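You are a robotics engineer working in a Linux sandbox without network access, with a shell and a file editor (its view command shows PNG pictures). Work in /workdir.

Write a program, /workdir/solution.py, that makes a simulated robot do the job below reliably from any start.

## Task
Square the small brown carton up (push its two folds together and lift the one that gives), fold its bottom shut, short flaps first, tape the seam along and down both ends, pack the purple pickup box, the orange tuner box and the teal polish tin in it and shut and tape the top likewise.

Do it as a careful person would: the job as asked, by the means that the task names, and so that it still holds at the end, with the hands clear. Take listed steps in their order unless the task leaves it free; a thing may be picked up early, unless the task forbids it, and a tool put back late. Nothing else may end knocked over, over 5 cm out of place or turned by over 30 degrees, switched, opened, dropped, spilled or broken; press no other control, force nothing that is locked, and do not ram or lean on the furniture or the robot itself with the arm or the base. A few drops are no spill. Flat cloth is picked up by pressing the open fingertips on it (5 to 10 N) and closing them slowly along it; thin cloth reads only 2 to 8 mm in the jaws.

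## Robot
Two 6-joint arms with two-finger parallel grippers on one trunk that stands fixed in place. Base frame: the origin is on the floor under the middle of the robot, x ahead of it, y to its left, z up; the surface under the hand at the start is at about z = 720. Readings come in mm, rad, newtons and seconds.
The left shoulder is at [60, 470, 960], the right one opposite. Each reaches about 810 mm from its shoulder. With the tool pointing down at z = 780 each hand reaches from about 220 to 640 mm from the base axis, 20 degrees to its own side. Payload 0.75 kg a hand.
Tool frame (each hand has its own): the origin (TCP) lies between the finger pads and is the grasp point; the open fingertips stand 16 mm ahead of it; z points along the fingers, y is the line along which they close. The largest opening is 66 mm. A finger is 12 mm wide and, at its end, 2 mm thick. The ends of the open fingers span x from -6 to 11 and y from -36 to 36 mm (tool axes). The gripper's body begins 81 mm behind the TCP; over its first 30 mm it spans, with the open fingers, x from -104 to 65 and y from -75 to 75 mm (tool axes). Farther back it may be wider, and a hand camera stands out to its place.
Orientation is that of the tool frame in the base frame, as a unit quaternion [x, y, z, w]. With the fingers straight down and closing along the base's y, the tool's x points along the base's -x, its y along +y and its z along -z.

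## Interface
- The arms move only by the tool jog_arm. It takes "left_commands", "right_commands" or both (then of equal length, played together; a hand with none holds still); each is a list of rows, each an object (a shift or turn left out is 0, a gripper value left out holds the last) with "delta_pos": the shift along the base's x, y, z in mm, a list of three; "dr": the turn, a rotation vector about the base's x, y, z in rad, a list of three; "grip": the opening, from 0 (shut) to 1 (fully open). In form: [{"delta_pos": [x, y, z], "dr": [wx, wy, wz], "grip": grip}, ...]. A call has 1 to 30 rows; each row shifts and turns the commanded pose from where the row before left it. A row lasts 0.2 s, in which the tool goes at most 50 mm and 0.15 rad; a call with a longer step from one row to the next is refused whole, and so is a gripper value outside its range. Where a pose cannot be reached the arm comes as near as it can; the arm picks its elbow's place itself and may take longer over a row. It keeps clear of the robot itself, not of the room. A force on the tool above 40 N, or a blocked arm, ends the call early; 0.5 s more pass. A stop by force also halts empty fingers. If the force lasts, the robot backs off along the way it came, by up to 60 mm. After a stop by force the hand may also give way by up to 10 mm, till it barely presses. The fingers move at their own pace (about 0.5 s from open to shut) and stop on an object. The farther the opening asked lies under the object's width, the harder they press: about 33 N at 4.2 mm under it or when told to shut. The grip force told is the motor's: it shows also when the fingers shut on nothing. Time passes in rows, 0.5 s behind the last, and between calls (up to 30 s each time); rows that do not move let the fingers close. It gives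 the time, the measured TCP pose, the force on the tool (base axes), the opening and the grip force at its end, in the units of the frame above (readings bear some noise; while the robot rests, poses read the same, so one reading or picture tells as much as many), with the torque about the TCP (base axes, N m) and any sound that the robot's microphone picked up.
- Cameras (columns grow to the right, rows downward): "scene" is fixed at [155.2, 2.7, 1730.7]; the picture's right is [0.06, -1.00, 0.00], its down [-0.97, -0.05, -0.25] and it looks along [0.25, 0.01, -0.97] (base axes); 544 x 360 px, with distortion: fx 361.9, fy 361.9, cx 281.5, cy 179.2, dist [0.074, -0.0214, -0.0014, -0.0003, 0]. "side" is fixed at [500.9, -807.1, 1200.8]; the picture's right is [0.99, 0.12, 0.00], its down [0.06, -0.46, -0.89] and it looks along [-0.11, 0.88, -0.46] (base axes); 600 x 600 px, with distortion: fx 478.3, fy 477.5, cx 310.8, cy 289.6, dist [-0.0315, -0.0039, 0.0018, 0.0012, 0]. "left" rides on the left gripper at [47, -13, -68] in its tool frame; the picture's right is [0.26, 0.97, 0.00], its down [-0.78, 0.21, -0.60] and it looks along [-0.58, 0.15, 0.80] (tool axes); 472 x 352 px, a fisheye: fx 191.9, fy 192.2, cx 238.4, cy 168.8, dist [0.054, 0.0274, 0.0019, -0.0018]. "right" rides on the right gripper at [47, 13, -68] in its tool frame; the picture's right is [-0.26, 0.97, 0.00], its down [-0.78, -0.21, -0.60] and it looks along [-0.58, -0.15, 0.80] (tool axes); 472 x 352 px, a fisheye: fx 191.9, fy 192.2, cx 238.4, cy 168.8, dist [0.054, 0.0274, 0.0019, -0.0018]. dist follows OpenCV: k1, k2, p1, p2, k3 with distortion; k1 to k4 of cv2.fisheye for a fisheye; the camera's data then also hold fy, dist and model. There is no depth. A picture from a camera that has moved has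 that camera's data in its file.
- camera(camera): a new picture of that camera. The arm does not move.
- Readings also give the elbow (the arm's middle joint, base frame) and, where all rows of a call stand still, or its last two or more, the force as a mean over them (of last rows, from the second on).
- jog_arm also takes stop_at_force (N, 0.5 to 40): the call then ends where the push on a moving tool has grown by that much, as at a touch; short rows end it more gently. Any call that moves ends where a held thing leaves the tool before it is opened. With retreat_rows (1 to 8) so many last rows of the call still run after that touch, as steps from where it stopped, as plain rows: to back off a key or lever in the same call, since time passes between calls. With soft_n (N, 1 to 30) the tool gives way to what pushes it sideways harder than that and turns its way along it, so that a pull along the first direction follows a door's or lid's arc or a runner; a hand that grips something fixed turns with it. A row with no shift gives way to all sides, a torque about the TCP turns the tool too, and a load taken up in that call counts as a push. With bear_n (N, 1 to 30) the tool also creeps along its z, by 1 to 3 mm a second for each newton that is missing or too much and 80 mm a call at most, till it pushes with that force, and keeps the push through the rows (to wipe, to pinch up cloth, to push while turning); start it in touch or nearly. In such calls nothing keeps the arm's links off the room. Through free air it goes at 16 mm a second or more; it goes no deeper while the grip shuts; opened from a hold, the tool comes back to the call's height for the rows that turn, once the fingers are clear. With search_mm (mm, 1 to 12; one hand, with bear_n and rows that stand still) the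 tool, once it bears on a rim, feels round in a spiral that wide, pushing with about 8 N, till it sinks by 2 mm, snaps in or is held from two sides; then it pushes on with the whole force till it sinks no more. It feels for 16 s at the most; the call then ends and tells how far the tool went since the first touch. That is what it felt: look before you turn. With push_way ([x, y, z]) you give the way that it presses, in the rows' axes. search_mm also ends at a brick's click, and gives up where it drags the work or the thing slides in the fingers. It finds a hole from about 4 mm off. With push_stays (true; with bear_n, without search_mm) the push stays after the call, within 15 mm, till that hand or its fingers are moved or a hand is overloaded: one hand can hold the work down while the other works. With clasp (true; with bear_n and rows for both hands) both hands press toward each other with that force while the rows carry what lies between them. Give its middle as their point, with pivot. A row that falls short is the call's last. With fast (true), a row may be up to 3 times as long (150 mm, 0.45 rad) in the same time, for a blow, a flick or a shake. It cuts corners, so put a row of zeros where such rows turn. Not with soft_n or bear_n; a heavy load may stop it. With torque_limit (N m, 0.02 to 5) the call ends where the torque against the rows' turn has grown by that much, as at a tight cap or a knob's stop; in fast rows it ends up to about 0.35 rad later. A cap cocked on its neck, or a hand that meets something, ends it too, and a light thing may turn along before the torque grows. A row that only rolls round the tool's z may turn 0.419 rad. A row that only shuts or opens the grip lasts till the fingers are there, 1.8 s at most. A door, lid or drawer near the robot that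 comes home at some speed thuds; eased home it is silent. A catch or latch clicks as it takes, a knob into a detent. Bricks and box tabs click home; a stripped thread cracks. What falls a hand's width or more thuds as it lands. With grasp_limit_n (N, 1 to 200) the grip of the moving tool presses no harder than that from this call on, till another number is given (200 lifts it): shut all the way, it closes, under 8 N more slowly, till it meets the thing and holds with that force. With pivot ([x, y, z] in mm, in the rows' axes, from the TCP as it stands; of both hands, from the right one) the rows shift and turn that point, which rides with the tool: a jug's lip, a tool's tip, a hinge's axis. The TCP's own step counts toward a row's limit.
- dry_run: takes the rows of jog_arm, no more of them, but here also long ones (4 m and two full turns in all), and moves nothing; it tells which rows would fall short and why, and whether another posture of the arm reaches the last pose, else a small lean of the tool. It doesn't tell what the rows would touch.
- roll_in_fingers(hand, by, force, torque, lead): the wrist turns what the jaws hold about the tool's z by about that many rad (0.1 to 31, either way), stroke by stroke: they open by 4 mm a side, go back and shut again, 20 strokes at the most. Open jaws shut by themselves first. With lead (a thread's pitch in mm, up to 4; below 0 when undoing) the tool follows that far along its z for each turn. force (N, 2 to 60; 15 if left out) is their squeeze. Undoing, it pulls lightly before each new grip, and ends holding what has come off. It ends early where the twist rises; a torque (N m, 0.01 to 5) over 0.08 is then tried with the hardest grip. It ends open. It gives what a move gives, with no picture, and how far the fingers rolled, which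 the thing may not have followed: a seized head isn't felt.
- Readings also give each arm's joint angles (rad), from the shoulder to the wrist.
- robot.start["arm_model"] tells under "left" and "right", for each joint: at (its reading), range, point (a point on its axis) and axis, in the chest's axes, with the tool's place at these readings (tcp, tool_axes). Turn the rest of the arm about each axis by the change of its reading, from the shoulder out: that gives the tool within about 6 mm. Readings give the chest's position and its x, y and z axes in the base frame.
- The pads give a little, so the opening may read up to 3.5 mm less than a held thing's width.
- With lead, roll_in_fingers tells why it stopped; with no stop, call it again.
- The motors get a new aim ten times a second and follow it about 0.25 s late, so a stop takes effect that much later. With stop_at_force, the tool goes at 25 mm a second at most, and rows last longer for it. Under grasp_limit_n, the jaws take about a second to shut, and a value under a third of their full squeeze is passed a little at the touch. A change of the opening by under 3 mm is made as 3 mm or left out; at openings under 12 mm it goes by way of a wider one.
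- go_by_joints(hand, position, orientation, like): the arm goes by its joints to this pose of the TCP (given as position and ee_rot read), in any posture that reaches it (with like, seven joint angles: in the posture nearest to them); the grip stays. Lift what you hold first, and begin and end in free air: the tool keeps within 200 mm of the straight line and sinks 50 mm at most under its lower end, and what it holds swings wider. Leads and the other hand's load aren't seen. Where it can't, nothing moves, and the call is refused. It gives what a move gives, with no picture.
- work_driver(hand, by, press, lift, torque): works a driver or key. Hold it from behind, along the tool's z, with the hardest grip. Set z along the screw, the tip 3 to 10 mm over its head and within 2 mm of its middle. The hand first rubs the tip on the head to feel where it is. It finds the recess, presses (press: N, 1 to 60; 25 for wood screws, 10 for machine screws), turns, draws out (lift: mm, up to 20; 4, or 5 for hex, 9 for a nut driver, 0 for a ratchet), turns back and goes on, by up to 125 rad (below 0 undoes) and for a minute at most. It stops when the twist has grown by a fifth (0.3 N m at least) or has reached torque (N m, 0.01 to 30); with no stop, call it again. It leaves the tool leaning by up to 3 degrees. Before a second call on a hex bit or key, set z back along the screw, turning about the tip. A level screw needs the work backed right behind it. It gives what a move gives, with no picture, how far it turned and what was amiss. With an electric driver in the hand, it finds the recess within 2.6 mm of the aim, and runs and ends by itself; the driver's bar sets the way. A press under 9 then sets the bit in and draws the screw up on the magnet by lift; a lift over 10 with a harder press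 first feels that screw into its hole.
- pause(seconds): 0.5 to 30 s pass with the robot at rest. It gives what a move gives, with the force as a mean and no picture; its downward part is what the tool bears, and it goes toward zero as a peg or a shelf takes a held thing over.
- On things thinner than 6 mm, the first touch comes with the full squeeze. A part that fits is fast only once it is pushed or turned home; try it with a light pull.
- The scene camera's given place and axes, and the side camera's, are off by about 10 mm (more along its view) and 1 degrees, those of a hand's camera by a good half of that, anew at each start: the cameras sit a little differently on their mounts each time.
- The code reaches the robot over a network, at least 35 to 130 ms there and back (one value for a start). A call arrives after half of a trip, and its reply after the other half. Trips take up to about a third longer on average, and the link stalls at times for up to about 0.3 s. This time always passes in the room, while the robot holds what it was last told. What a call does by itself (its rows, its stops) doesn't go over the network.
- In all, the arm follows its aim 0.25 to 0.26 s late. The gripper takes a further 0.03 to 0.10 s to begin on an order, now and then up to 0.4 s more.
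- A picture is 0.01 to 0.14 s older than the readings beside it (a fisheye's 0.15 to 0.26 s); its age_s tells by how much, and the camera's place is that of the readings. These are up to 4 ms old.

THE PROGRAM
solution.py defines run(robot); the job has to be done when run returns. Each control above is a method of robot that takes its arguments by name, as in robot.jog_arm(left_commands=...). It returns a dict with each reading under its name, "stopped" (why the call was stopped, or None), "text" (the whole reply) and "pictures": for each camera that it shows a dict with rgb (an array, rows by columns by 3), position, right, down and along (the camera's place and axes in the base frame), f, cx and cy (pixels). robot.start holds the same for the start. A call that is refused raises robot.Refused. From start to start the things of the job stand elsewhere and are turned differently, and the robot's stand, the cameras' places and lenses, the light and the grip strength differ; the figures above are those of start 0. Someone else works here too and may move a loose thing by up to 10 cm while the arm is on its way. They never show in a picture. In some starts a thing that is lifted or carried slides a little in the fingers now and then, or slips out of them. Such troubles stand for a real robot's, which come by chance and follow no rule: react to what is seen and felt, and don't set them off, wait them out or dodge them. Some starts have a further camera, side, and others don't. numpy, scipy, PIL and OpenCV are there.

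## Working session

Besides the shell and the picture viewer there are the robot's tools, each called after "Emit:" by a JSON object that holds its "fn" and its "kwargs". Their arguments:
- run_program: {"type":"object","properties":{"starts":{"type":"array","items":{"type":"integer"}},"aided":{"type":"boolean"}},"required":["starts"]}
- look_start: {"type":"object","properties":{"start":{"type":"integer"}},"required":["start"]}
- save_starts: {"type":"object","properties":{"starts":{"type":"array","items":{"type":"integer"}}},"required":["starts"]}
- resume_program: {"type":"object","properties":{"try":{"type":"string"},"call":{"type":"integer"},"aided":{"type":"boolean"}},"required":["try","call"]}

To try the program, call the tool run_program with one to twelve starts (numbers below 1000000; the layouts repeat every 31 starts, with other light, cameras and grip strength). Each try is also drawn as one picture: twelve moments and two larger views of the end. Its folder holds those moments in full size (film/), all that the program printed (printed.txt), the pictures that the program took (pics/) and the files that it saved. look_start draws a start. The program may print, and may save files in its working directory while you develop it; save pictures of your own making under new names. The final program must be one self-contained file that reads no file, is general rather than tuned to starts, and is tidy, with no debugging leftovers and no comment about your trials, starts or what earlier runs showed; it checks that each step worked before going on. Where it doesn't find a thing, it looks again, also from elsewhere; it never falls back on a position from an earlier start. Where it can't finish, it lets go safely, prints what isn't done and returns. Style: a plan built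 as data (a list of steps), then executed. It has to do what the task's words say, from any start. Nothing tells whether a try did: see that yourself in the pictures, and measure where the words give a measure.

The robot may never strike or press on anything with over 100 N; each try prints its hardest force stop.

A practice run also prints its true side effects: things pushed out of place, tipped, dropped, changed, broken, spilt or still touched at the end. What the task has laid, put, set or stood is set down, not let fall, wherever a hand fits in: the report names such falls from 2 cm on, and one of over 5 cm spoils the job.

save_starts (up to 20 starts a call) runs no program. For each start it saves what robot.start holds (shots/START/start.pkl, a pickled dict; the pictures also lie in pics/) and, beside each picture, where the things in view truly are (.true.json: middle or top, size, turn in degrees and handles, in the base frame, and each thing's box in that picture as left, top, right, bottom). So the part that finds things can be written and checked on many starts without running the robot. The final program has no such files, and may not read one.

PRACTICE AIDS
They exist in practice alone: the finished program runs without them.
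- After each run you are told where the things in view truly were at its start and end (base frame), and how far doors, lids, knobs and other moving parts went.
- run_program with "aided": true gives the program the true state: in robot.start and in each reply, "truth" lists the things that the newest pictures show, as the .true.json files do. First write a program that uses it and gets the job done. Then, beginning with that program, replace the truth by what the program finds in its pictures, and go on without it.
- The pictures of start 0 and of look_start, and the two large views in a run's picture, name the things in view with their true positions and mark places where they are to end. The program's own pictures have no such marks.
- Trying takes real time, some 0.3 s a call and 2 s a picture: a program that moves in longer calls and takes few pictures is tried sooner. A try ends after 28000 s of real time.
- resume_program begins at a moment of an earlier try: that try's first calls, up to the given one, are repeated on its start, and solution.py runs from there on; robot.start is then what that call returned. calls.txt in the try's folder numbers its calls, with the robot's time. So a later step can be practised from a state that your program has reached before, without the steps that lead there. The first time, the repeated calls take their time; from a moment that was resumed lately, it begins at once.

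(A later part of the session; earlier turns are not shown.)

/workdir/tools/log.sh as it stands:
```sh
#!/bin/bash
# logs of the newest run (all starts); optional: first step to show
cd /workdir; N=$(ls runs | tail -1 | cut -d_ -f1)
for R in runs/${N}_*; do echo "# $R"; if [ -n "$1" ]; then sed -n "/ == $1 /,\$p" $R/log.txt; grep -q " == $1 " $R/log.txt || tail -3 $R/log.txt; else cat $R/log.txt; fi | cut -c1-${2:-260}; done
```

Emit:
{"fn": "run_program", "kwargs": {"starts": [36,38,53], "aided": true}}

```text
start 36: the program ran to its end; ended at 512 s after 274 calls; force stops 0; side effects: none; picture: runs/077_start36/film.png
truly, at the start (base frame, mm): small brown carton middle [304.0, -135.0, 722.0], turned -76.0 degrees; purple pickup box middle [299.0, 251.0, 749.0], turned 19.0 degrees; small brown carton inside top [261.0, -145.0, 793.0], turned -76.0 degrees; orange tuner box middle [326.0, 160.0, 751.0], turned 12.0 degrees; teal polish tin middle [353.0, 69.0, 754.0], turned 16.0 degrees; order board middle [326.0, 160.0, 724.0], turned 16.0 degrees; small brown carton left top flap middle [376.0, -81.0, 728.0], turned to 0.0 degrees (shut 90.0, open 0.0); small brown carton back top flap middle [421.0, -250.0, 731.0], turned to 0.0 degrees (shut 90.0, open 0.0); small brown carton back wall middle [337.0, -271.0, 731.0], turned to 178.0 degrees (shut 90.0, open 0.0); small brown carton left wall middle [296.0, -101.0, 728.0], turned to 2.0 degrees (shut 90.0, open 0.0); small brown carton right top flap middle [425.0, -285.0, 724.0], turned to -0.0 degrees (shut 90.0, open 0.0); small brown carton front top flap middle [388.0, -115.0, 722.0], turned to 0.0 degrees (shut 90.0, open 0.0); small brown carton right wall middle [345.0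, -305.0, 724.0], turned to 2.0 degrees (shut 90.0, open 0.0); small brown carton back bottom flap middle [253.0, -291.0, 731.0], turned to 0.0 degrees (shut 90.0, open 0.0); small brown carton right bottom flap middle [265.0, -324.0, 724.0], turned to -0.0 degrees (shut 90.0, open 0.0); small brown carton front bottom flap middle [220.0, -155.0, 722.0], turned to 0.0 degrees (shut 90.0, open 0.0)
truly, at the end (base frame, mm): purple pickup box middle [299.0, 251.0, 749.0], turned 19.0 degrees; small brown carton inside top [341.0, -137.0, 794.0], turned -85.0 degrees; orange tuner box middle [326.0, 160.0, 751.0], turned 12.0 degrees; teal polish tin middle [353.0, 69.0, 754.0], turned 16.0 degrees; red tape gun middle [376.0, -459.0, 749.0], turned -19.0 degrees; small brown carton right bottom flap middle [318.0, -315.0, 724.0], turned to 0.0 degrees (shut 90.0, open 0.0); small brown carton back bottom flap middle [312.0, -280.0, 731.0], turned to 0.0 degrees (shut 90.0, open 0.0); small brown carton right wall middle [401.0, -308.0, 724.0], turned to 2.0 degrees (shut 90.0, open 0.0)
truly, parts that move: small brown carton left top flap turns from 90 (shut) to 0 (open) degrees: 0 at the start, 0 to 0 on the way, 0 at the end; small brown carton back top flap turns from 90 (shut) to 0 (open) degrees: 0 at the start, 0 to 0.6 on the way, 0.5 at the end; small brown carton back wall turns from 90 (shut) to 0 (open) degrees: 178 at the start, 178 to 178 on the way, 178 at the end; small brown carton left wall turns from 90 (shut) to 0 (open) degrees: 2 at the start, 2 to 2 on the way, 2 at the end; small brown carton right top flap turns from 90 (shut) to 0 (open) degrees: -0 at the start, -0.1 to -0 on the way, -0.1 at the end; small brown carton front top flap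 turns from 90 (shut) to 0 (open) degrees: 0 at the start, 0 to 0.1 on the way, 0.1 at the end; small brown carton right wall turns from 90 (shut) to 0 (open) degrees: 2 at the start, 2 to 2 on the way, 2 at the end; small brown carton back bottom flap turns from 90 (shut) to 0 (open) degrees: 0 at the start, 0 to 0 on the way, 0 at the end

start 38: the program ran to its end; ended at 263 s after 129 calls; force stops 0; side effects: none; picture: runs/077_start38/film.png
truly, at the start (base frame, mm): small brown carton middle [420.0, -43.0, 722.0], turned -68.0 degrees; purple pickup box middle [468.0, 285.0, 749.0], turned 61.0 degrees; small brown carton inside top [378.0, -60.0, 793.0], turned -68.0 degrees; orange tuner box middle [549.0, 235.0, 751.0], turned 54.0 degrees; teal polish tin middle [629.0, 185.0, 754.0], turned 58.0 degrees; small brown carton left bottom flap middle [330.0, -41.0, 728.0], turned to 0.0 degrees (shut 90.0, open 0.0); small brown carton front bottom flap middle [340.0, -75.0, 722.0], turned to 0.0 degrees (shut 90.0, open 0.0); order board middle [549.0, 235.0, 724.0], turned 58.0 degrees; small brown carton left wall middle [406.0, -10.0, 728.0], turned to 2.0 degrees (shut 90.0, open 0.0); small brown carton back bottom flap middle [392.0, -205.0, 731.0], turned to 0.0 degrees (shut 90.0, open 0.0); small brown carton back wall middle [472.0, -173.0, 731.0], turned to 178.0 degrees (shut 90.0, open 0.0); small brown carton right bottom flap middle [409.0, -236.0, 724.0], turned to -0.0 degrees (shut 90.0, open 0.0); small brown carton left top flap middle [483.0, 21.0, 728.0], turned to 0.0 degrees (shut 90.0, open 0.0); small brown carton front top flap middle [500.0, -10.0, 722.0], turned to 0.0 degrees (shut 90.0, open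 0.0); small brown carton right wall middle [485.0, -205.0, 724.0], turned to 2.0 degrees (shut 90.0, open 0.0); small brown carton back top flap middle [552.0, -140.0, 731.0], turned to 0.0 degrees (shut 90.0, open 0.0)
truly, at the end (base frame, mm): small brown carton middle [424.0, -11.0, 722.0], turned -84.0 degrees; purple pickup box middle [468.0, 285.0, 749.0], turned 61.0 degrees; small brown carton inside top [379.0, -16.0, 793.0], turned -84.0 degrees; orange tuner box middle [549.0, 235.0, 751.0], turned 54.0 degrees; teal polish tin middle [629.0, 185.0, 754.0], turned 58.0 degrees; red tape gun middle [389.0, -405.0, 749.0], turned -6.0 degrees
truly, parts that move: small brown carton left bottom flap turns from 90 (shut) to 0 (open) degrees: 0 at the start, 0 to 0.4 on the way, 0.3 at the end; small brown carton front bottom flap turns from 90 (shut) to 0 (open) degrees: 0 at the start, 0 to 0 on the way, 0 at the end; small brown carton left wall turns from 90 (shut) to 0 (open) degrees: 2 at the start, 2 to 89.9 on the way, 29.9 at the end; small brown carton back bottom flap turns from 90 (shut) to 0 (open) degrees: 0 at the start, 0 to 0 on the way, 0 at the end; small brown carton back wall turns from 90 (shut) to 0 (open) degrees: 178 at the start, 90.1 to 178 on the way, 150.1 at the end; small brown carton right bottom flap turns from 90 (shut) to 0 (open) degrees: -0 at the start, -0 to -0 on the way, -0 at the end; small brown carton left top flap turns from 90 (shut) to 0 (open) degrees: 0 at the start, 0 to 0 on the way, 0 at the end; small brown carton front top flap turns from 90 (shut) to 0 (open) degrees: 0 at the start, 0 to 0.4 on the way, 0.4 at the end

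start 53: the program ran to its end; ended at 242 s after 113 calls; force stops 0; side effects: none; picture: runs/077_start53/film.png
truly, at the start (base frame, mm): purple pickup box middle [604.0, 149.0, 749.0], turned -140.0 degrees; small brown carton inside top [425.0, -98.0, 793.0], turned -115.0 degrees; orange tuner box middle [547.0, 225.0, 751.0], turned -147.0 degrees; teal polish tin middle [489.0, 301.0, 754.0], turned -143.0 degrees; order board middle [547.0, 225.0, 724.0], turned -143.0 degrees; small brown carton back bottom flap middle [329.0, -208.0, 731.0], turned to 0.0 degrees (shut 90.0, open 0.0); small brown carton left bottom flap middle [406.0, -51.0, 728.0], turned to 0.0 degrees (shut 90.0, open 0.0); small brown carton right bottom flap middle [318.0, -242.0, 724.0], turned to -0.0 degrees (shut 90.0, open 0.0); small brown carton front bottom flap middle [387.0, -81.0, 722.0], turned to 0.0 degrees (shut 90.0, open 0.0); small brown carton back wall middle [407.0, -244.0, 731.0], turned to 178.0 degrees (shut 90.0, open 0.0); small brown carton right wall middle [392.0, -276.0, 724.0], turned to 2.0 degrees (shut 90.0, open 0.0); small brown carton left wall middle [480.0, -85.0, 728.0], turned to 2.0 degrees (shut 90.0, open 0.0); small brown carton back top flap middle [486.0, -280.0, 731.0], turned to 0.0 degrees (shut 90.0, open 0.0); small brown carton right top flap middle [467.0, -311.0, 724.0], turned to -0.0 degrees (shut 90.0, open 0.0); small brown carton front top flap middle [544.0, -153.0, 722.0], turned to 0.0 degrees (shut 90.0, open 0.0); small brown carton left top flap middle [555.0, -120.0, 728.0], turned to 0.0 degrees (shut 90.0, open 0.0)
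truly, at the end (base frame, mm): small brown carton middle [412.0, 12.0, 722.0], turned -85.0 degrees; purple pickup box middle [604.0, 149.0, 749.0], turned -140.0 degrees; small brown carton inside top [368.0, 8.0, 793.0], turned -85.0 degrees; orange tuner box middle [547.0, 225.0, 751.0], turned -147.0 degrees; teal polish tin middle [489.0, 301.0, 754.0], turned -143.0 degrees; red tape gun middle [464.0, -469.0, 749.0], turned 20.0 degrees
truly, parts that move: small brown carton back bottom flap turns from 90 (shut) to 0 (open) degrees: 0 at the start, 0 to 0.1 on the way, 0.1 at the end; small brown carton left bottom flap turns from 90 (shut) to 0 (open) degrees: 0 at the start, 0 to 0.5 on the way, -0 at the end; small brown carton right bottom flap turns from 90 (shut) to 0 (open) degrees: -0 at the start, -0 to 0.2 on the way, 0.2 at the end; small brown carton front bottom flap turns from 90 (shut) to 0 (open) degrees: 0 at the start, -0.1 to 0.4 on the way, 0.1 at the end; small brown carton back wall turns from 90 (shut) to 0 (open) degrees: 178 at the start, 93.4 to 178 on the way, 171.7 at the end; small brown carton right wall turns from 90 (shut) to 0 (open) degrees: 2 at the start, 2 to 86.6 on the way, 8.3 at the end; small brown carton left wall turns from 90 (shut) to 0 (open) degrees: 2 at the start, 2 to 86.6 on the way, 8.3 at the end; small brown carton back top flap turns from 90 (shut) to 0 (open) degrees: 0 at the start, 0 to 0.6 on the way, 0.5 at the end
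```

```bash
cd /workdir; tools/log.sh 1 | grep -E "^#| th[0-9]+ l|FAIL|end"
```

```text
# runs/077_start36
269 FAILED Trouble('the flat carton does not slide as it should') [('lay_out', 1453)] 
# runs/077_start38
104 th14 l tip[2 0] e[2 0] f[-15 5] r tip[-1 -1] e[2 -9] f[16 -2] z [4 4] near 4 th10 x1
105 th38 l tip[0 0] e[2 -1] f[-1 16] r tip[-1 -1] e[7 -6] f[9 1] z [4 4] near 4 th35 x1
106 th65 l tip[0 0] e[-7 -4] f[-8 1] r tip[0 1] e[6 -5] f[4 5] z [4 8] near 8 th60 x6
107 th85 l tip[0 -1] e[-10 -3] f[-10 0] r tip[1 3] e[4 2] f[5 12] z [4 10] near 10 th80 x9
108 th90 l tip[0 -1] e[-5 -2] f[-4 0] r tip[3 -7] e[0 -1] f[3 0] z [8 12] near 12 th90 x5
109 th95 l tip[0 0] e[6 -1] f[0 -3] r tip[-45 -117] e[-6 -11] f[1 0] z [26 119] near 26 th41 x-2
110 th100 l tip[0 0] e[5 -1] f[0 -3] r tip[-58 -125] e[-6 -12] f[0 1] z [39 129] near 39 th39 x-2
111 th105 l tip[0 0] e[1 -6] f[-1 -5] r tip[-62 -124] e[-3 -11] f[4 2] z [47 130] near 47 th39 x-3
112 th110 l tip[0 1] e[-4 -10] f[-6 -6] r tip[-64 -122] e[3 -10] f[7 3] z [57 131] near 57 th41 x1
113 th115 l tip[0 1] e[-7 -13] f[-8 -6] r tip[-67 -121] e[10 -10] f[10 4] z [67 131] near 67 th42 x4
114 th120 l tip[0 1] e[-13 -17] f[-13 -7] r tip[-70 -119] e[14 -9] f[13 4] z [75 131] near 75 th43 x8
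115 th125 l tip[0 1] e[-19 -19] f[-15 -7] r tip[-73 -117] e[19 -8] f[16 5] z [86 133] near 86 th44 x12
116 th131 l tip[-1 2] e[-25 -22] f[-20 -8] r tip[-72 -117] e[28 -7] f[21 5] z [96 132] near 96 th47 x18
124 FAILED Trouble('the carton has not opened') [] 
# runs/077_start53
88 th14 l tip[3 0] e[1 0] f[-18 6] r tip[2 -1] e[1 -1] f[18 -1] z [4 4] near 4 th13 x1
89 th38 l tip[2 0] e[1 0] f[-3 17] r tip[2 -1] e[2 0] f[8 1] z [4 4] near 4 th38 x1
90 th65 l tip[1 0] e[-4 -2] f[-6 0] r tip[2 1] e[-1 1] f[4 4] z [4 10] near 10 th65 x4
91 th85 l tip[2 -1] e[-4 0] f[-9 0] r tip[3 3] e[-2 4] f[2 9] z [4 14] near 14 th87 x7
92 th90 l tip[0 0] e[4 2] f[-3 0] r tip[12 -66] e[-4 -5] f[3 5] z [15 64] near 15 th82 x1
93 th95 l tip[1 5] e[7 1] f[0 -2] r tip[-24 -116] e[-7 -6] f[1 1] z [22 118] near 22 th48 x-2
94 th100 l tip[-5 32] e[8 2] f[0 -2] r tip[-5 -131] e[-8 -5] f[0 1] z [10 130] near 10 th46 x-3
95 th105 l tip[17 52] e[9 1] f[2 -2] r tip[-30 -103] e[-7 -7] f[1 2] z [3 106] near 3 th41 x-3
96 th110 l tip[20 65] e[8 1] f[0 -2] r tip[-29 -105] e[-8 -5] f[1 2] z [3 109] near 3 th41 x-2
97 th115 l tip[24 78] e[8 1] f[-1 -2] r tip[-30 -109] e[-8 -6] f[1 2] z [3 112] near 3 th40 x-2
98 th120 l tip[30 91] e[8 0] f[0 -2] r tip[-33 -111] e[-8 -6] f[0 0] z [3 114] near 3 th38 x-3
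99 th125 l tip[38 103] e[10 0] f[0 -3] r tip[-38 -116] e[-10 -5] f[1 0] z [3 120] near 3 th35 x-5
100 th131 l tip[59 118] e[11 1] f[-1 -2] r tip[-48 -105] e[-13 -4] f[2 1] z [3 117] near 3 th30 x-5
108 FAILED Trouble('the carton is not where or as it should be') [('see', 1266)] 
```

```bash
cd /workdir; sed -n '/== 1/,$p' runs/077_start36/log.txt | grep -v look | cut -c1-150 | head -20; echo; sed -n '/== 0/,/TROUBLE/p' runs/076_start48/log.txt | cut -c1-200; sed -n '/== 0/,/== 2/p' runs/066_start17/log.txt | grep -v look | cut -c1-150 | head
```

```text
48 == 1 square the carton up t102
48  best [490 -152.5 -85] 1.6 now 21.3
58 slid to [375 -190 726] -76 r e[8 -7 0] f[0 5 10] C[381 -196 726] d-77 th2
76 slid to [375 -190 726] -84 l e[-1 0 -1] f[-7 5 11] r e[1 -2 0] f[6 1 3] C[378 -193 726] d-84 th2
92 slid to [490 -152 726] -83 r e[-2 4 0] f[0 4 11] C[484 -153 726] d-79 th2
106 slid to [390 -180 726] -79 r e[1 -2 0] f[2 2 -1] C[406 -175 726] d-95 th2
118 slid to [390 -195 726] -94 r e[1 -1 0] f[4 4 3] C[397 -191 726] d-98 th2
137 slid to [385 -195 726] -85 l e[-6 -3 -2] f[1 6 7] r e[1 2 0] f[6 -1 5] C[385 -197 726] d-83 th2
150 slid to [490 -152 726] -83 r e[0 2 0] f[-8 -3 17] C[489 -151 726] d-79 th2
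165 slid to [390 -180 726] -78 r e[1 0 2] f[-3 -2 1] C[427 -169 726] d-92 th2
179 slid to [395 -190 726] -91 r e[3 0 0] f[4 3 3] C[403 -187 726] d-95 th2
198 slid to [390 -195 726] -85 l e[-5 -1 -4] f[4 -8 0] r e[2 -2 1] f[-2 -3 8] C[394 -196 726] d-85 th2
215 slid to [490 -152 726] -84 r e[-1 4 0] f[-2 3 14] C[491 -150 726] d-80 th2
230 slid to [400 -185 726] -79 r e[-1 2 -1] f[-3 -1 2] C[417 -179 726] d-96 th2
244 slid to [385 -195 726] -95 r e[1 -1 0] f[-2 -3 2] C[390 -191 726] d-101 th2
263 slid to [385 -200 726] -85 l e[-2 -1 -3] f[-2 8 6] r e[1 -3 -1] f[8 0 13] C[385 -203 726] d-86 th2
269 FAILED Trouble('the flat carton does not slide as it should') [('lay_out', 1453)] 
274  l e[10 -3 8] f[1 1 1] r e[16 4 2] f[2 -1 2] C[393 -197 727] d-85 th2

0 == 0 look round and calibrate t0
48  gauge [9.4 3.2 0] c[0 0 -1] b[2 -1 -1] p[1 0 -1] o[1 -2 -1] t[0 -2 0] g[-8 6 -9]
48 == 1 square the carton up t101
48  best [418.8 -183.1 -94.4] 0.3 now 447.6
48 square the carton up: the left hand has no room for its next move
48 TROUBLE [('square_up', 1462), ('lay_out', 1452), ('drag', 1414), ('reach', 1228)] 
48  gauge [10.8 3.2 0] c[0 0 -1] b[2 -2 -1] p[1 -1 -1] o[1 -2 -1] t[0 -3 0] g[-9 6 -6]
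48 == 1 square the carton up t103
48  best [441.2 -178.8 -90.6] 0.2 now 449.3
57 slid to [400 -150 726] 128 r e[0 1 0] f[-6 1 12] C[396 -147 726] d129 th2
75 slid to [400 -150 726] 173 l e[3 1 -2] f[2 4 10] r e[2 0 2] f[6 2 7] C[406 -149 727] d173 tip2 th2
91 slid to [370 -170 726] 170 r e[0 -1 0] f[5 3 3] C[375 -167 726] d174 th2
111 slid to [370 -170 726] -141 l e[3 2 -2] f[-1 6 3] r e[3 -3 0] f[0 -5 14] o65 C[389 -148 726] d-159 th2
126 slid to [370 -165 726] -159 r e[0 -2 0] f[3 4 1] C[370 -167 726] d-158 th2
145 slid to [370 -165 726] -112 l e[-7 -2 0] f[5 -4 9] r e[-4 6 0] f[5 1 7] C[366 -161 726] d-112 th2
166 slid to [441 -179 726] -90 l e[4 -1 0] f[-3 4 2] r e[3 -3 0] f[-4 -6 14] o65 C[447 -178 727] d-89 tip2 th2
```

```bash
cd /workdir; wc src/*; cat dev/x.py; cat mk.sh; cat src/g_square.py
```

```text
    89    287   2310 src/a_geometry.py
   355   2301  18533 src/b_arm.py
   257   1753  13698 src/c_vision.py
   223   1222   9445 src/d_things.py
   212   1462  11787 src/e_sight.py
   210   1187  10018 src/f_job.py
   211   1493  11635 src/g_square.py
   161   1045   8581 src/h_flaps.py
   221   1370  10555 src/i_tape.py
   223   1273  10490 src/j_pack.py
    63    247   2552 src/y_plan.py
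   132   1523  11430 src/z_dev.py
  2357  15163 121034 total
LAST=2
#!/bin/bash
cd /workdir; cat src/[a-z]_*.py dev/x.py > solution.py; python3 -m py_compile solution.py


# ---------------------------------------------------------------------------------------------------------------------
# Squaring the carton up and standing it on end
# ---------------------------------------------------------------------------------------------------------------------
WORK = (385, -135, -57)
PUSH = 18
OPENING = [(8, PUSH), (14, PUSH), (20, 15), (30, 10), (38, 7), *((angle, 5) for angle in range(45, 121, 5)), (125, 6), (131, 7)]


def squeezing(fold, way, angle, widest, push):
    """Both hands at the folds of the lying carton, which stands open by the angle and has been open by the widest."""
    share, rise = np.interp(widest, (40, 100), (0, 1)), 0.75 * max(0, angle - 90)
    hinge = at_height(fold, TABLE) + way * (LONG + 45 * share)
    near = hinge - LONG * (way * cosd(rise) - Z * sind(rise))
    far = hinge + Z * 2 + SHORT * (way * cosd(angle - rise) + Z * sind(angle - rise))
    force = unit(far - near) * push
    backstop = aim(azimuth(way), np.interp(widest, (40, 75, 125), (18, 40, 44)))
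    lifter = aim(azimuth(-way), np.interp(angle, (45, 90, 125), (24, 52, 62)))
    return (Pose.touching(near - way * 12 + Z * min(4, 20 * share), backstop, TIP_LOW, 40,
                          force * 0.75 - Z * 14 * (widest <= 40 and push > 0)),
            Pose.touching(far, lifter, TIP_HIGH, 40, -force))


def opening_paths(job, carton):
    way = carton.axes[:, 0]
    fold = carton.at(-1, -1) - way * 9
    first = squeezing(fold, way, carton.shear, carton.shear, 0)
    stages = [squeezing(fold, way, angle, angle, push) for angle, push in ((2, PUSH), (40, 7), (75, 5), (100, 5), (131, 7))]
    return job.both([(first[0] + Z * 60, first[1] + (way * 18 + Z * 60)), *stages, squeezing(fold, way, 60, 131, 0)])


def raising(job, carton, dip=48):
    """The right hand's way to a pinch on the lying carton's short bottom flap, and on with it till it stands."""
    out, goal = carton.axes[:, 2], standing_carton(*job.work, BOTTOM).moved([0, 0, 180])
    x, z = out * sind(dip) - carton.slant * cosd(dip), -out * cosd(dip) - carton.slant * sind(dip)
    pinch = Pose(carton.hinge(RIGHT, BOTTOM)[0] + out * (FLAP - 22) - carton.slant * 12, np.column_stack([x, np.cross(z, x), z]), 40)
    whole = turn_between(carton.axes, goal.axes)
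    stages = [replace(carton, middle=carton.middle + Z * 60)] + [
        replace(carton, middle=at_height(carton.middle + (goal.middle - carton.middle) * share, TABLE + 185),
                axes=rotation(whole * share) @ carton.axes) for share in np.linspace(0, 1, 7)[1:]]
    return [pinch + (Z * 40 - z * 66), pinch.back(60), pinch] + [carton.holding(pinch, stage) for stage in [*stages, goal]]


def opening_effort(job, carton):
    tube = carton.moved([*carton.axes[:2, 0] * 36, 0]).sheared(82)
    return (job.effort(opening_paths(job, carton), 'carton') + job.effort({job.right: raising(job, tube)}, 'carton') / 2
            + lack(room_for(carton, job.obstacles('carton')), 25) + lack(room_for(tube, [PLATE, *job.obstacles('carton')]), 25))


def dragging(job, carton, goal):
    """Poses that press on the flat carton and slide it to the goal. One hand can shift it; a turn takes two."""
    whole = wrap(goal.yaw - carton.yaw)
    off_axis = 116 - whole / 2 - carton.yaw
    reach = 1 / max(abs(cosd(off_axis)) / 155, abs(sind(off_axis)) / 102)
    spokes = {job.left: (0, reach, 12), job.right: (180, 100, 10)} if abs(whole) > 1 else {job.right: (94, 0, 0)}
    paths = {hand: [] for hand in spokes}
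    for share, (hand, (offset, radius, tilt)) in product(np.linspace(0, 1, 5), spokes.items()):
        spoke = 116 + offset + whole * (share - 0.5)
        point = carton.middle + (goal.middle - carton.middle) * share + heading(spoke) * radius
        paths[hand].append(Pose.touching(at_height(point, TABLE + 9), aim(spoke + 180, tilt), TIP_LOW, JAWS, -Z * 8))
    return {hand: [replace(path[0] + Z * 50, force=(0, 0, 0)), *path] for hand, path in paths.items()}


def drag(job, goal):
    paths = dragging(job, job.carton, goal)
    for hand, path in paths.items():
        job.reach(hand, path, 'carton')
    job.check('carton')
    job.settle({hand: path[0] + -Z * 36 for hand, path in paths.items()})
    for hand, path in paths.items():
        job.feel(hand, path[1])
    job.settle({hand: path[1:] for hand, path in paths.items()}, within=4, speed=45, spin=14)
    sh(job, 'slid to %s %d' % (goal.middle.round(), goal.yaw), *paths)
    job.release(*paths)
    job.shift({hand: Z * 50 for hand in paths})
    job.see('carton', goal)


def lay_out(job):
    """Slide the flat carton to where both hands have room to square it up."""
    def placed(place, yaw):
        return job.carton.placed(vec(*place[:2], 0), yaw)

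    def turning_effort(place):
        room = min(room_for(placed(place, yaw + needed * share), job.obstacles('carton')) for share in np.linspace(0, 1, 7))
        return (job.effort(dragging(job, placed(place, yaw), placed(place, yaw + stroke)), 'carton') + lack(room, 20)
                + norm(place - job.carton.middle[:2]) / 400)

    least, best = minimise(lambda values: opening_effort(job, placed(values, values[2])),
                           range(385, 480, 30), range(-240, -90, 35), range(-100, -50, 15))
    log('  best', best, round(least, 2), 'now', round(opening_effort(job, job.carton), 2))
    for _ in range(14):
        yaw, needed = job.carton.yaw, wrap(best[2] - job.carton.yaw)
        stroke = np.clip(needed, -45, 45)
        if not job.carton.flat or opening_effort(job, job.carton) < least + 0.15:
            return
        if abs(needed) < 4:
            if norm(job.carton.middle[:2] - best[:2]) < 8:
                return
            drag(job, placed(best, yaw))
        elif needed == stroke and job.effort(dragging(job, job.carton, placed(best, best[2])), 'carton') < 0.6:
            drag(job, placed(best, best[2]))
        else:
            cost, hub = minimise(turning_effort, range(300, 440, 40), range(-220, -80, 40))
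            drag(job, placed(hub, yaw + stroke * (norm(job.carton.middle[:2] - hub) < 16 or turning_effort(job.carton.middle[:2]) < cost + 0.3)))
    raise Trouble('the flat carton does not slide as it should')


def square_up(job):
    """Push the two folds together, lift the right one and bend the walls so far over that they stay open."""
    left, right = job.hands
    job.work = site(job, *WORK)
    if job.carton.shear > 62:
        return
    lay_out(job)
    for hand, path in opening_paths(job, job.carton).items():
        job.reach(hand, path, 'carton')
    carton = job.check('carton', left, right)
    way, start = carton.axes[:, 0], 2 if carton.flat else carton.shear
    fold = carton.at(-1, -1) - way * 9
    backstop, lifter = squeezing(fold, way, start, min(start, 40), 0)
    job.settle({left: backstop + Z * 11, right: lifter + (way * 18 + Z * 9)})
    job.feel(left, backstop)
    if carton.flat:
        job.feel(right, lifter + (way * 18 - Z * 1.6))
        job.move({right: lifter + way * 18}, speed=15)
        sh(job, 'down %s %s' % (left.bias, right.bias), left, right)
        for push in (0.1, 4, 11, PUSH, PUSH):
            job.move(job.both([squeezing(fold, way, 2, 2, push)]), speed=20)
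            off = right.at.p - right.goal.p
            sh(job, 'ramp', left, right)
            if left.at.p[2] > left.goal.p[2] + 5 or norm(left.at.p - left.goal.p) > 20:
                raise Trouble('the left fingers have slipped over the fold')
            right.learn(way * (off @ way))
            right.sag = right.sag - Z * np.clip(off[2] / 2, -2, 2)
    for part in (OPENING[:2], OPENING[2:5], OPENING[5:10], OPENING[10:14], *([o] for o in OPENING[14:])):
        job.move(job.both([squeezing(fold, way, angle, angle, push) for angle, push in [(start, 0)] * (not carton.flat) + part if angle >= start]), speed=40)
        rs(job, 'th%d' % part[-1][0])
    job.wait(9)
    job.move(job.both([squeezing(fold, way, angle, 131, max(0, angle - 70) / 18) for angle in range(125, 59, -5)]), speed=50)
    job.shift({left: Z * 6 - way * 10, right: way * 50})
    job.shift({left: Z * 150 - way * 30, right: Z * 60})
    job.things['carton'] = tube = carton.moved([*way[:2] * 36, 0]).sheared(80)
    if job.see('carton', tube, tube.sheared(55), tube.sheared(30), tube.sheared(2)).shear <= 62:
        raise Trouble('the carton has not opened')


def stand_up(job):
    """Pinch a bottom flap and stand the carton on its top flaps."""
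    hand = job.right
    job.reach(hand, raising(job, job.carton), 'carton')
    _, before, pinch, *carry, end = raising(job, job.check('carton', hand))
    job.settle({hand: [before, pinch]}, speed=70)
    job.grasp(hand, 'flap', 0.3, 8)
    sh(job, 'pinched', hand)
    job.move({hand: carry[0]}, speed=70)
    job.settle({hand: [*carry[1:], end + Z * 12]}, speed=110, spin=28)
    sh(job, 'low', hand)
    job.move({hand: end}, speed=20)
    job.let_go(hand, 36)
    sh(job, 'down', hand)
    job.shift({hand: -end.R[:, 2] * 80}, speed=80)
    job.things['carton'] = stood = standing_carton(*job.work, BOTTOM)
    job.see('carton', *(stood.sheared(shear) for shear in (76, 64, 88)))


def cornering(carton, hand, tilt, back=0, push=0):
    """Open fingers astride an upright edge: the far left one for the left hand, the near right one for the right hand."""
    along = carton.axes[:, 0] * hand.side
    across = np.cross(along, Z)
    corner = carton.middle - along * (LONG / 2 + CARD) - across * (SHORT / 2 + CARD) + Z * (34 if carton.upper_end == TOP else -12)
    return Pose.touching(corner + unit(along + across) * (20 - back), aim(azimuth(along + across), tilt), TIP_HIGH, 40,
                         unit(along * LONG + across * SHORT) * push)


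def site(job, x, y, yaw):
    """A place for the standing carton, shifted sideways as far as the things beside it call for."""
    def cost(shift):
        return lack(room_for(standing_carton(x, y + shift, yaw, TOP), job.obstacles('carton', *goods())), 36) + abs(shift) / 120

    return x, y + min(range(-30, 61, 5), key=cost), yaw


def bring(job, *place):
    """Slide the standing carton to a place between both hands, unless it is near enough."""
    def path(carton, hand, tilt):
        stroke = np.clip(yaw - carton.yaw, -30, 30)
        stages = [carton.moved(np.r_[(x, y) - carton.middle[:2], stroke] * share) for share in (0, 0.5, 1)]
        return [cornering(carton, hand, tilt, 50) + Z * 60, cornering(carton, hand, tilt, 34), cornering(carton, hand, tilt, 3),
                *(cornering(stage, hand, tilt, 0, 4) for stage in stages), cornering(stages[-1], hand, tilt, 45)]

    x, y, yaw = site(job, *place)
    for _ in range(5):
        if norm(job.carton.middle[:2] - (x, y)) < 14 and abs(yaw - job.carton.yaw) < 4:
            return
        tilts, start = {}, job.carton
        for hand in job.hands:
            tilts[hand] = min((52, 44, 60, 36), key=lambda tilt: round(job.effort({hand: path(start, hand, tilt)}, 'carton'), 1))
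            job.reach(hand, path(start, hand, tilts[hand]), 'carton')
        carton = job.check('carton')
        _, ready, near, *stages, back = zip(*(path(carton, hand, tilts[hand]) for hand in job.hands))
        job.settle(job.both([ready]))
        job.move(job.both([near]), speed=40)
        sh(job, 'near', *job.hands)
        job.move(job.both(stages), speed=35, spin=10)
        sh(job, 'shoved', *job.hands)
        job.release(*job.hands)
        job.move(job.both([back, [pose + Z * 60 for pose in back]]), speed=80)
        job.see('carton', carton.placed(vec(x, y, 0), carton.yaw + np.clip(yaw - carton.yaw, -30, 30)))
    raise Trouble('the carton does not slide into place')
```

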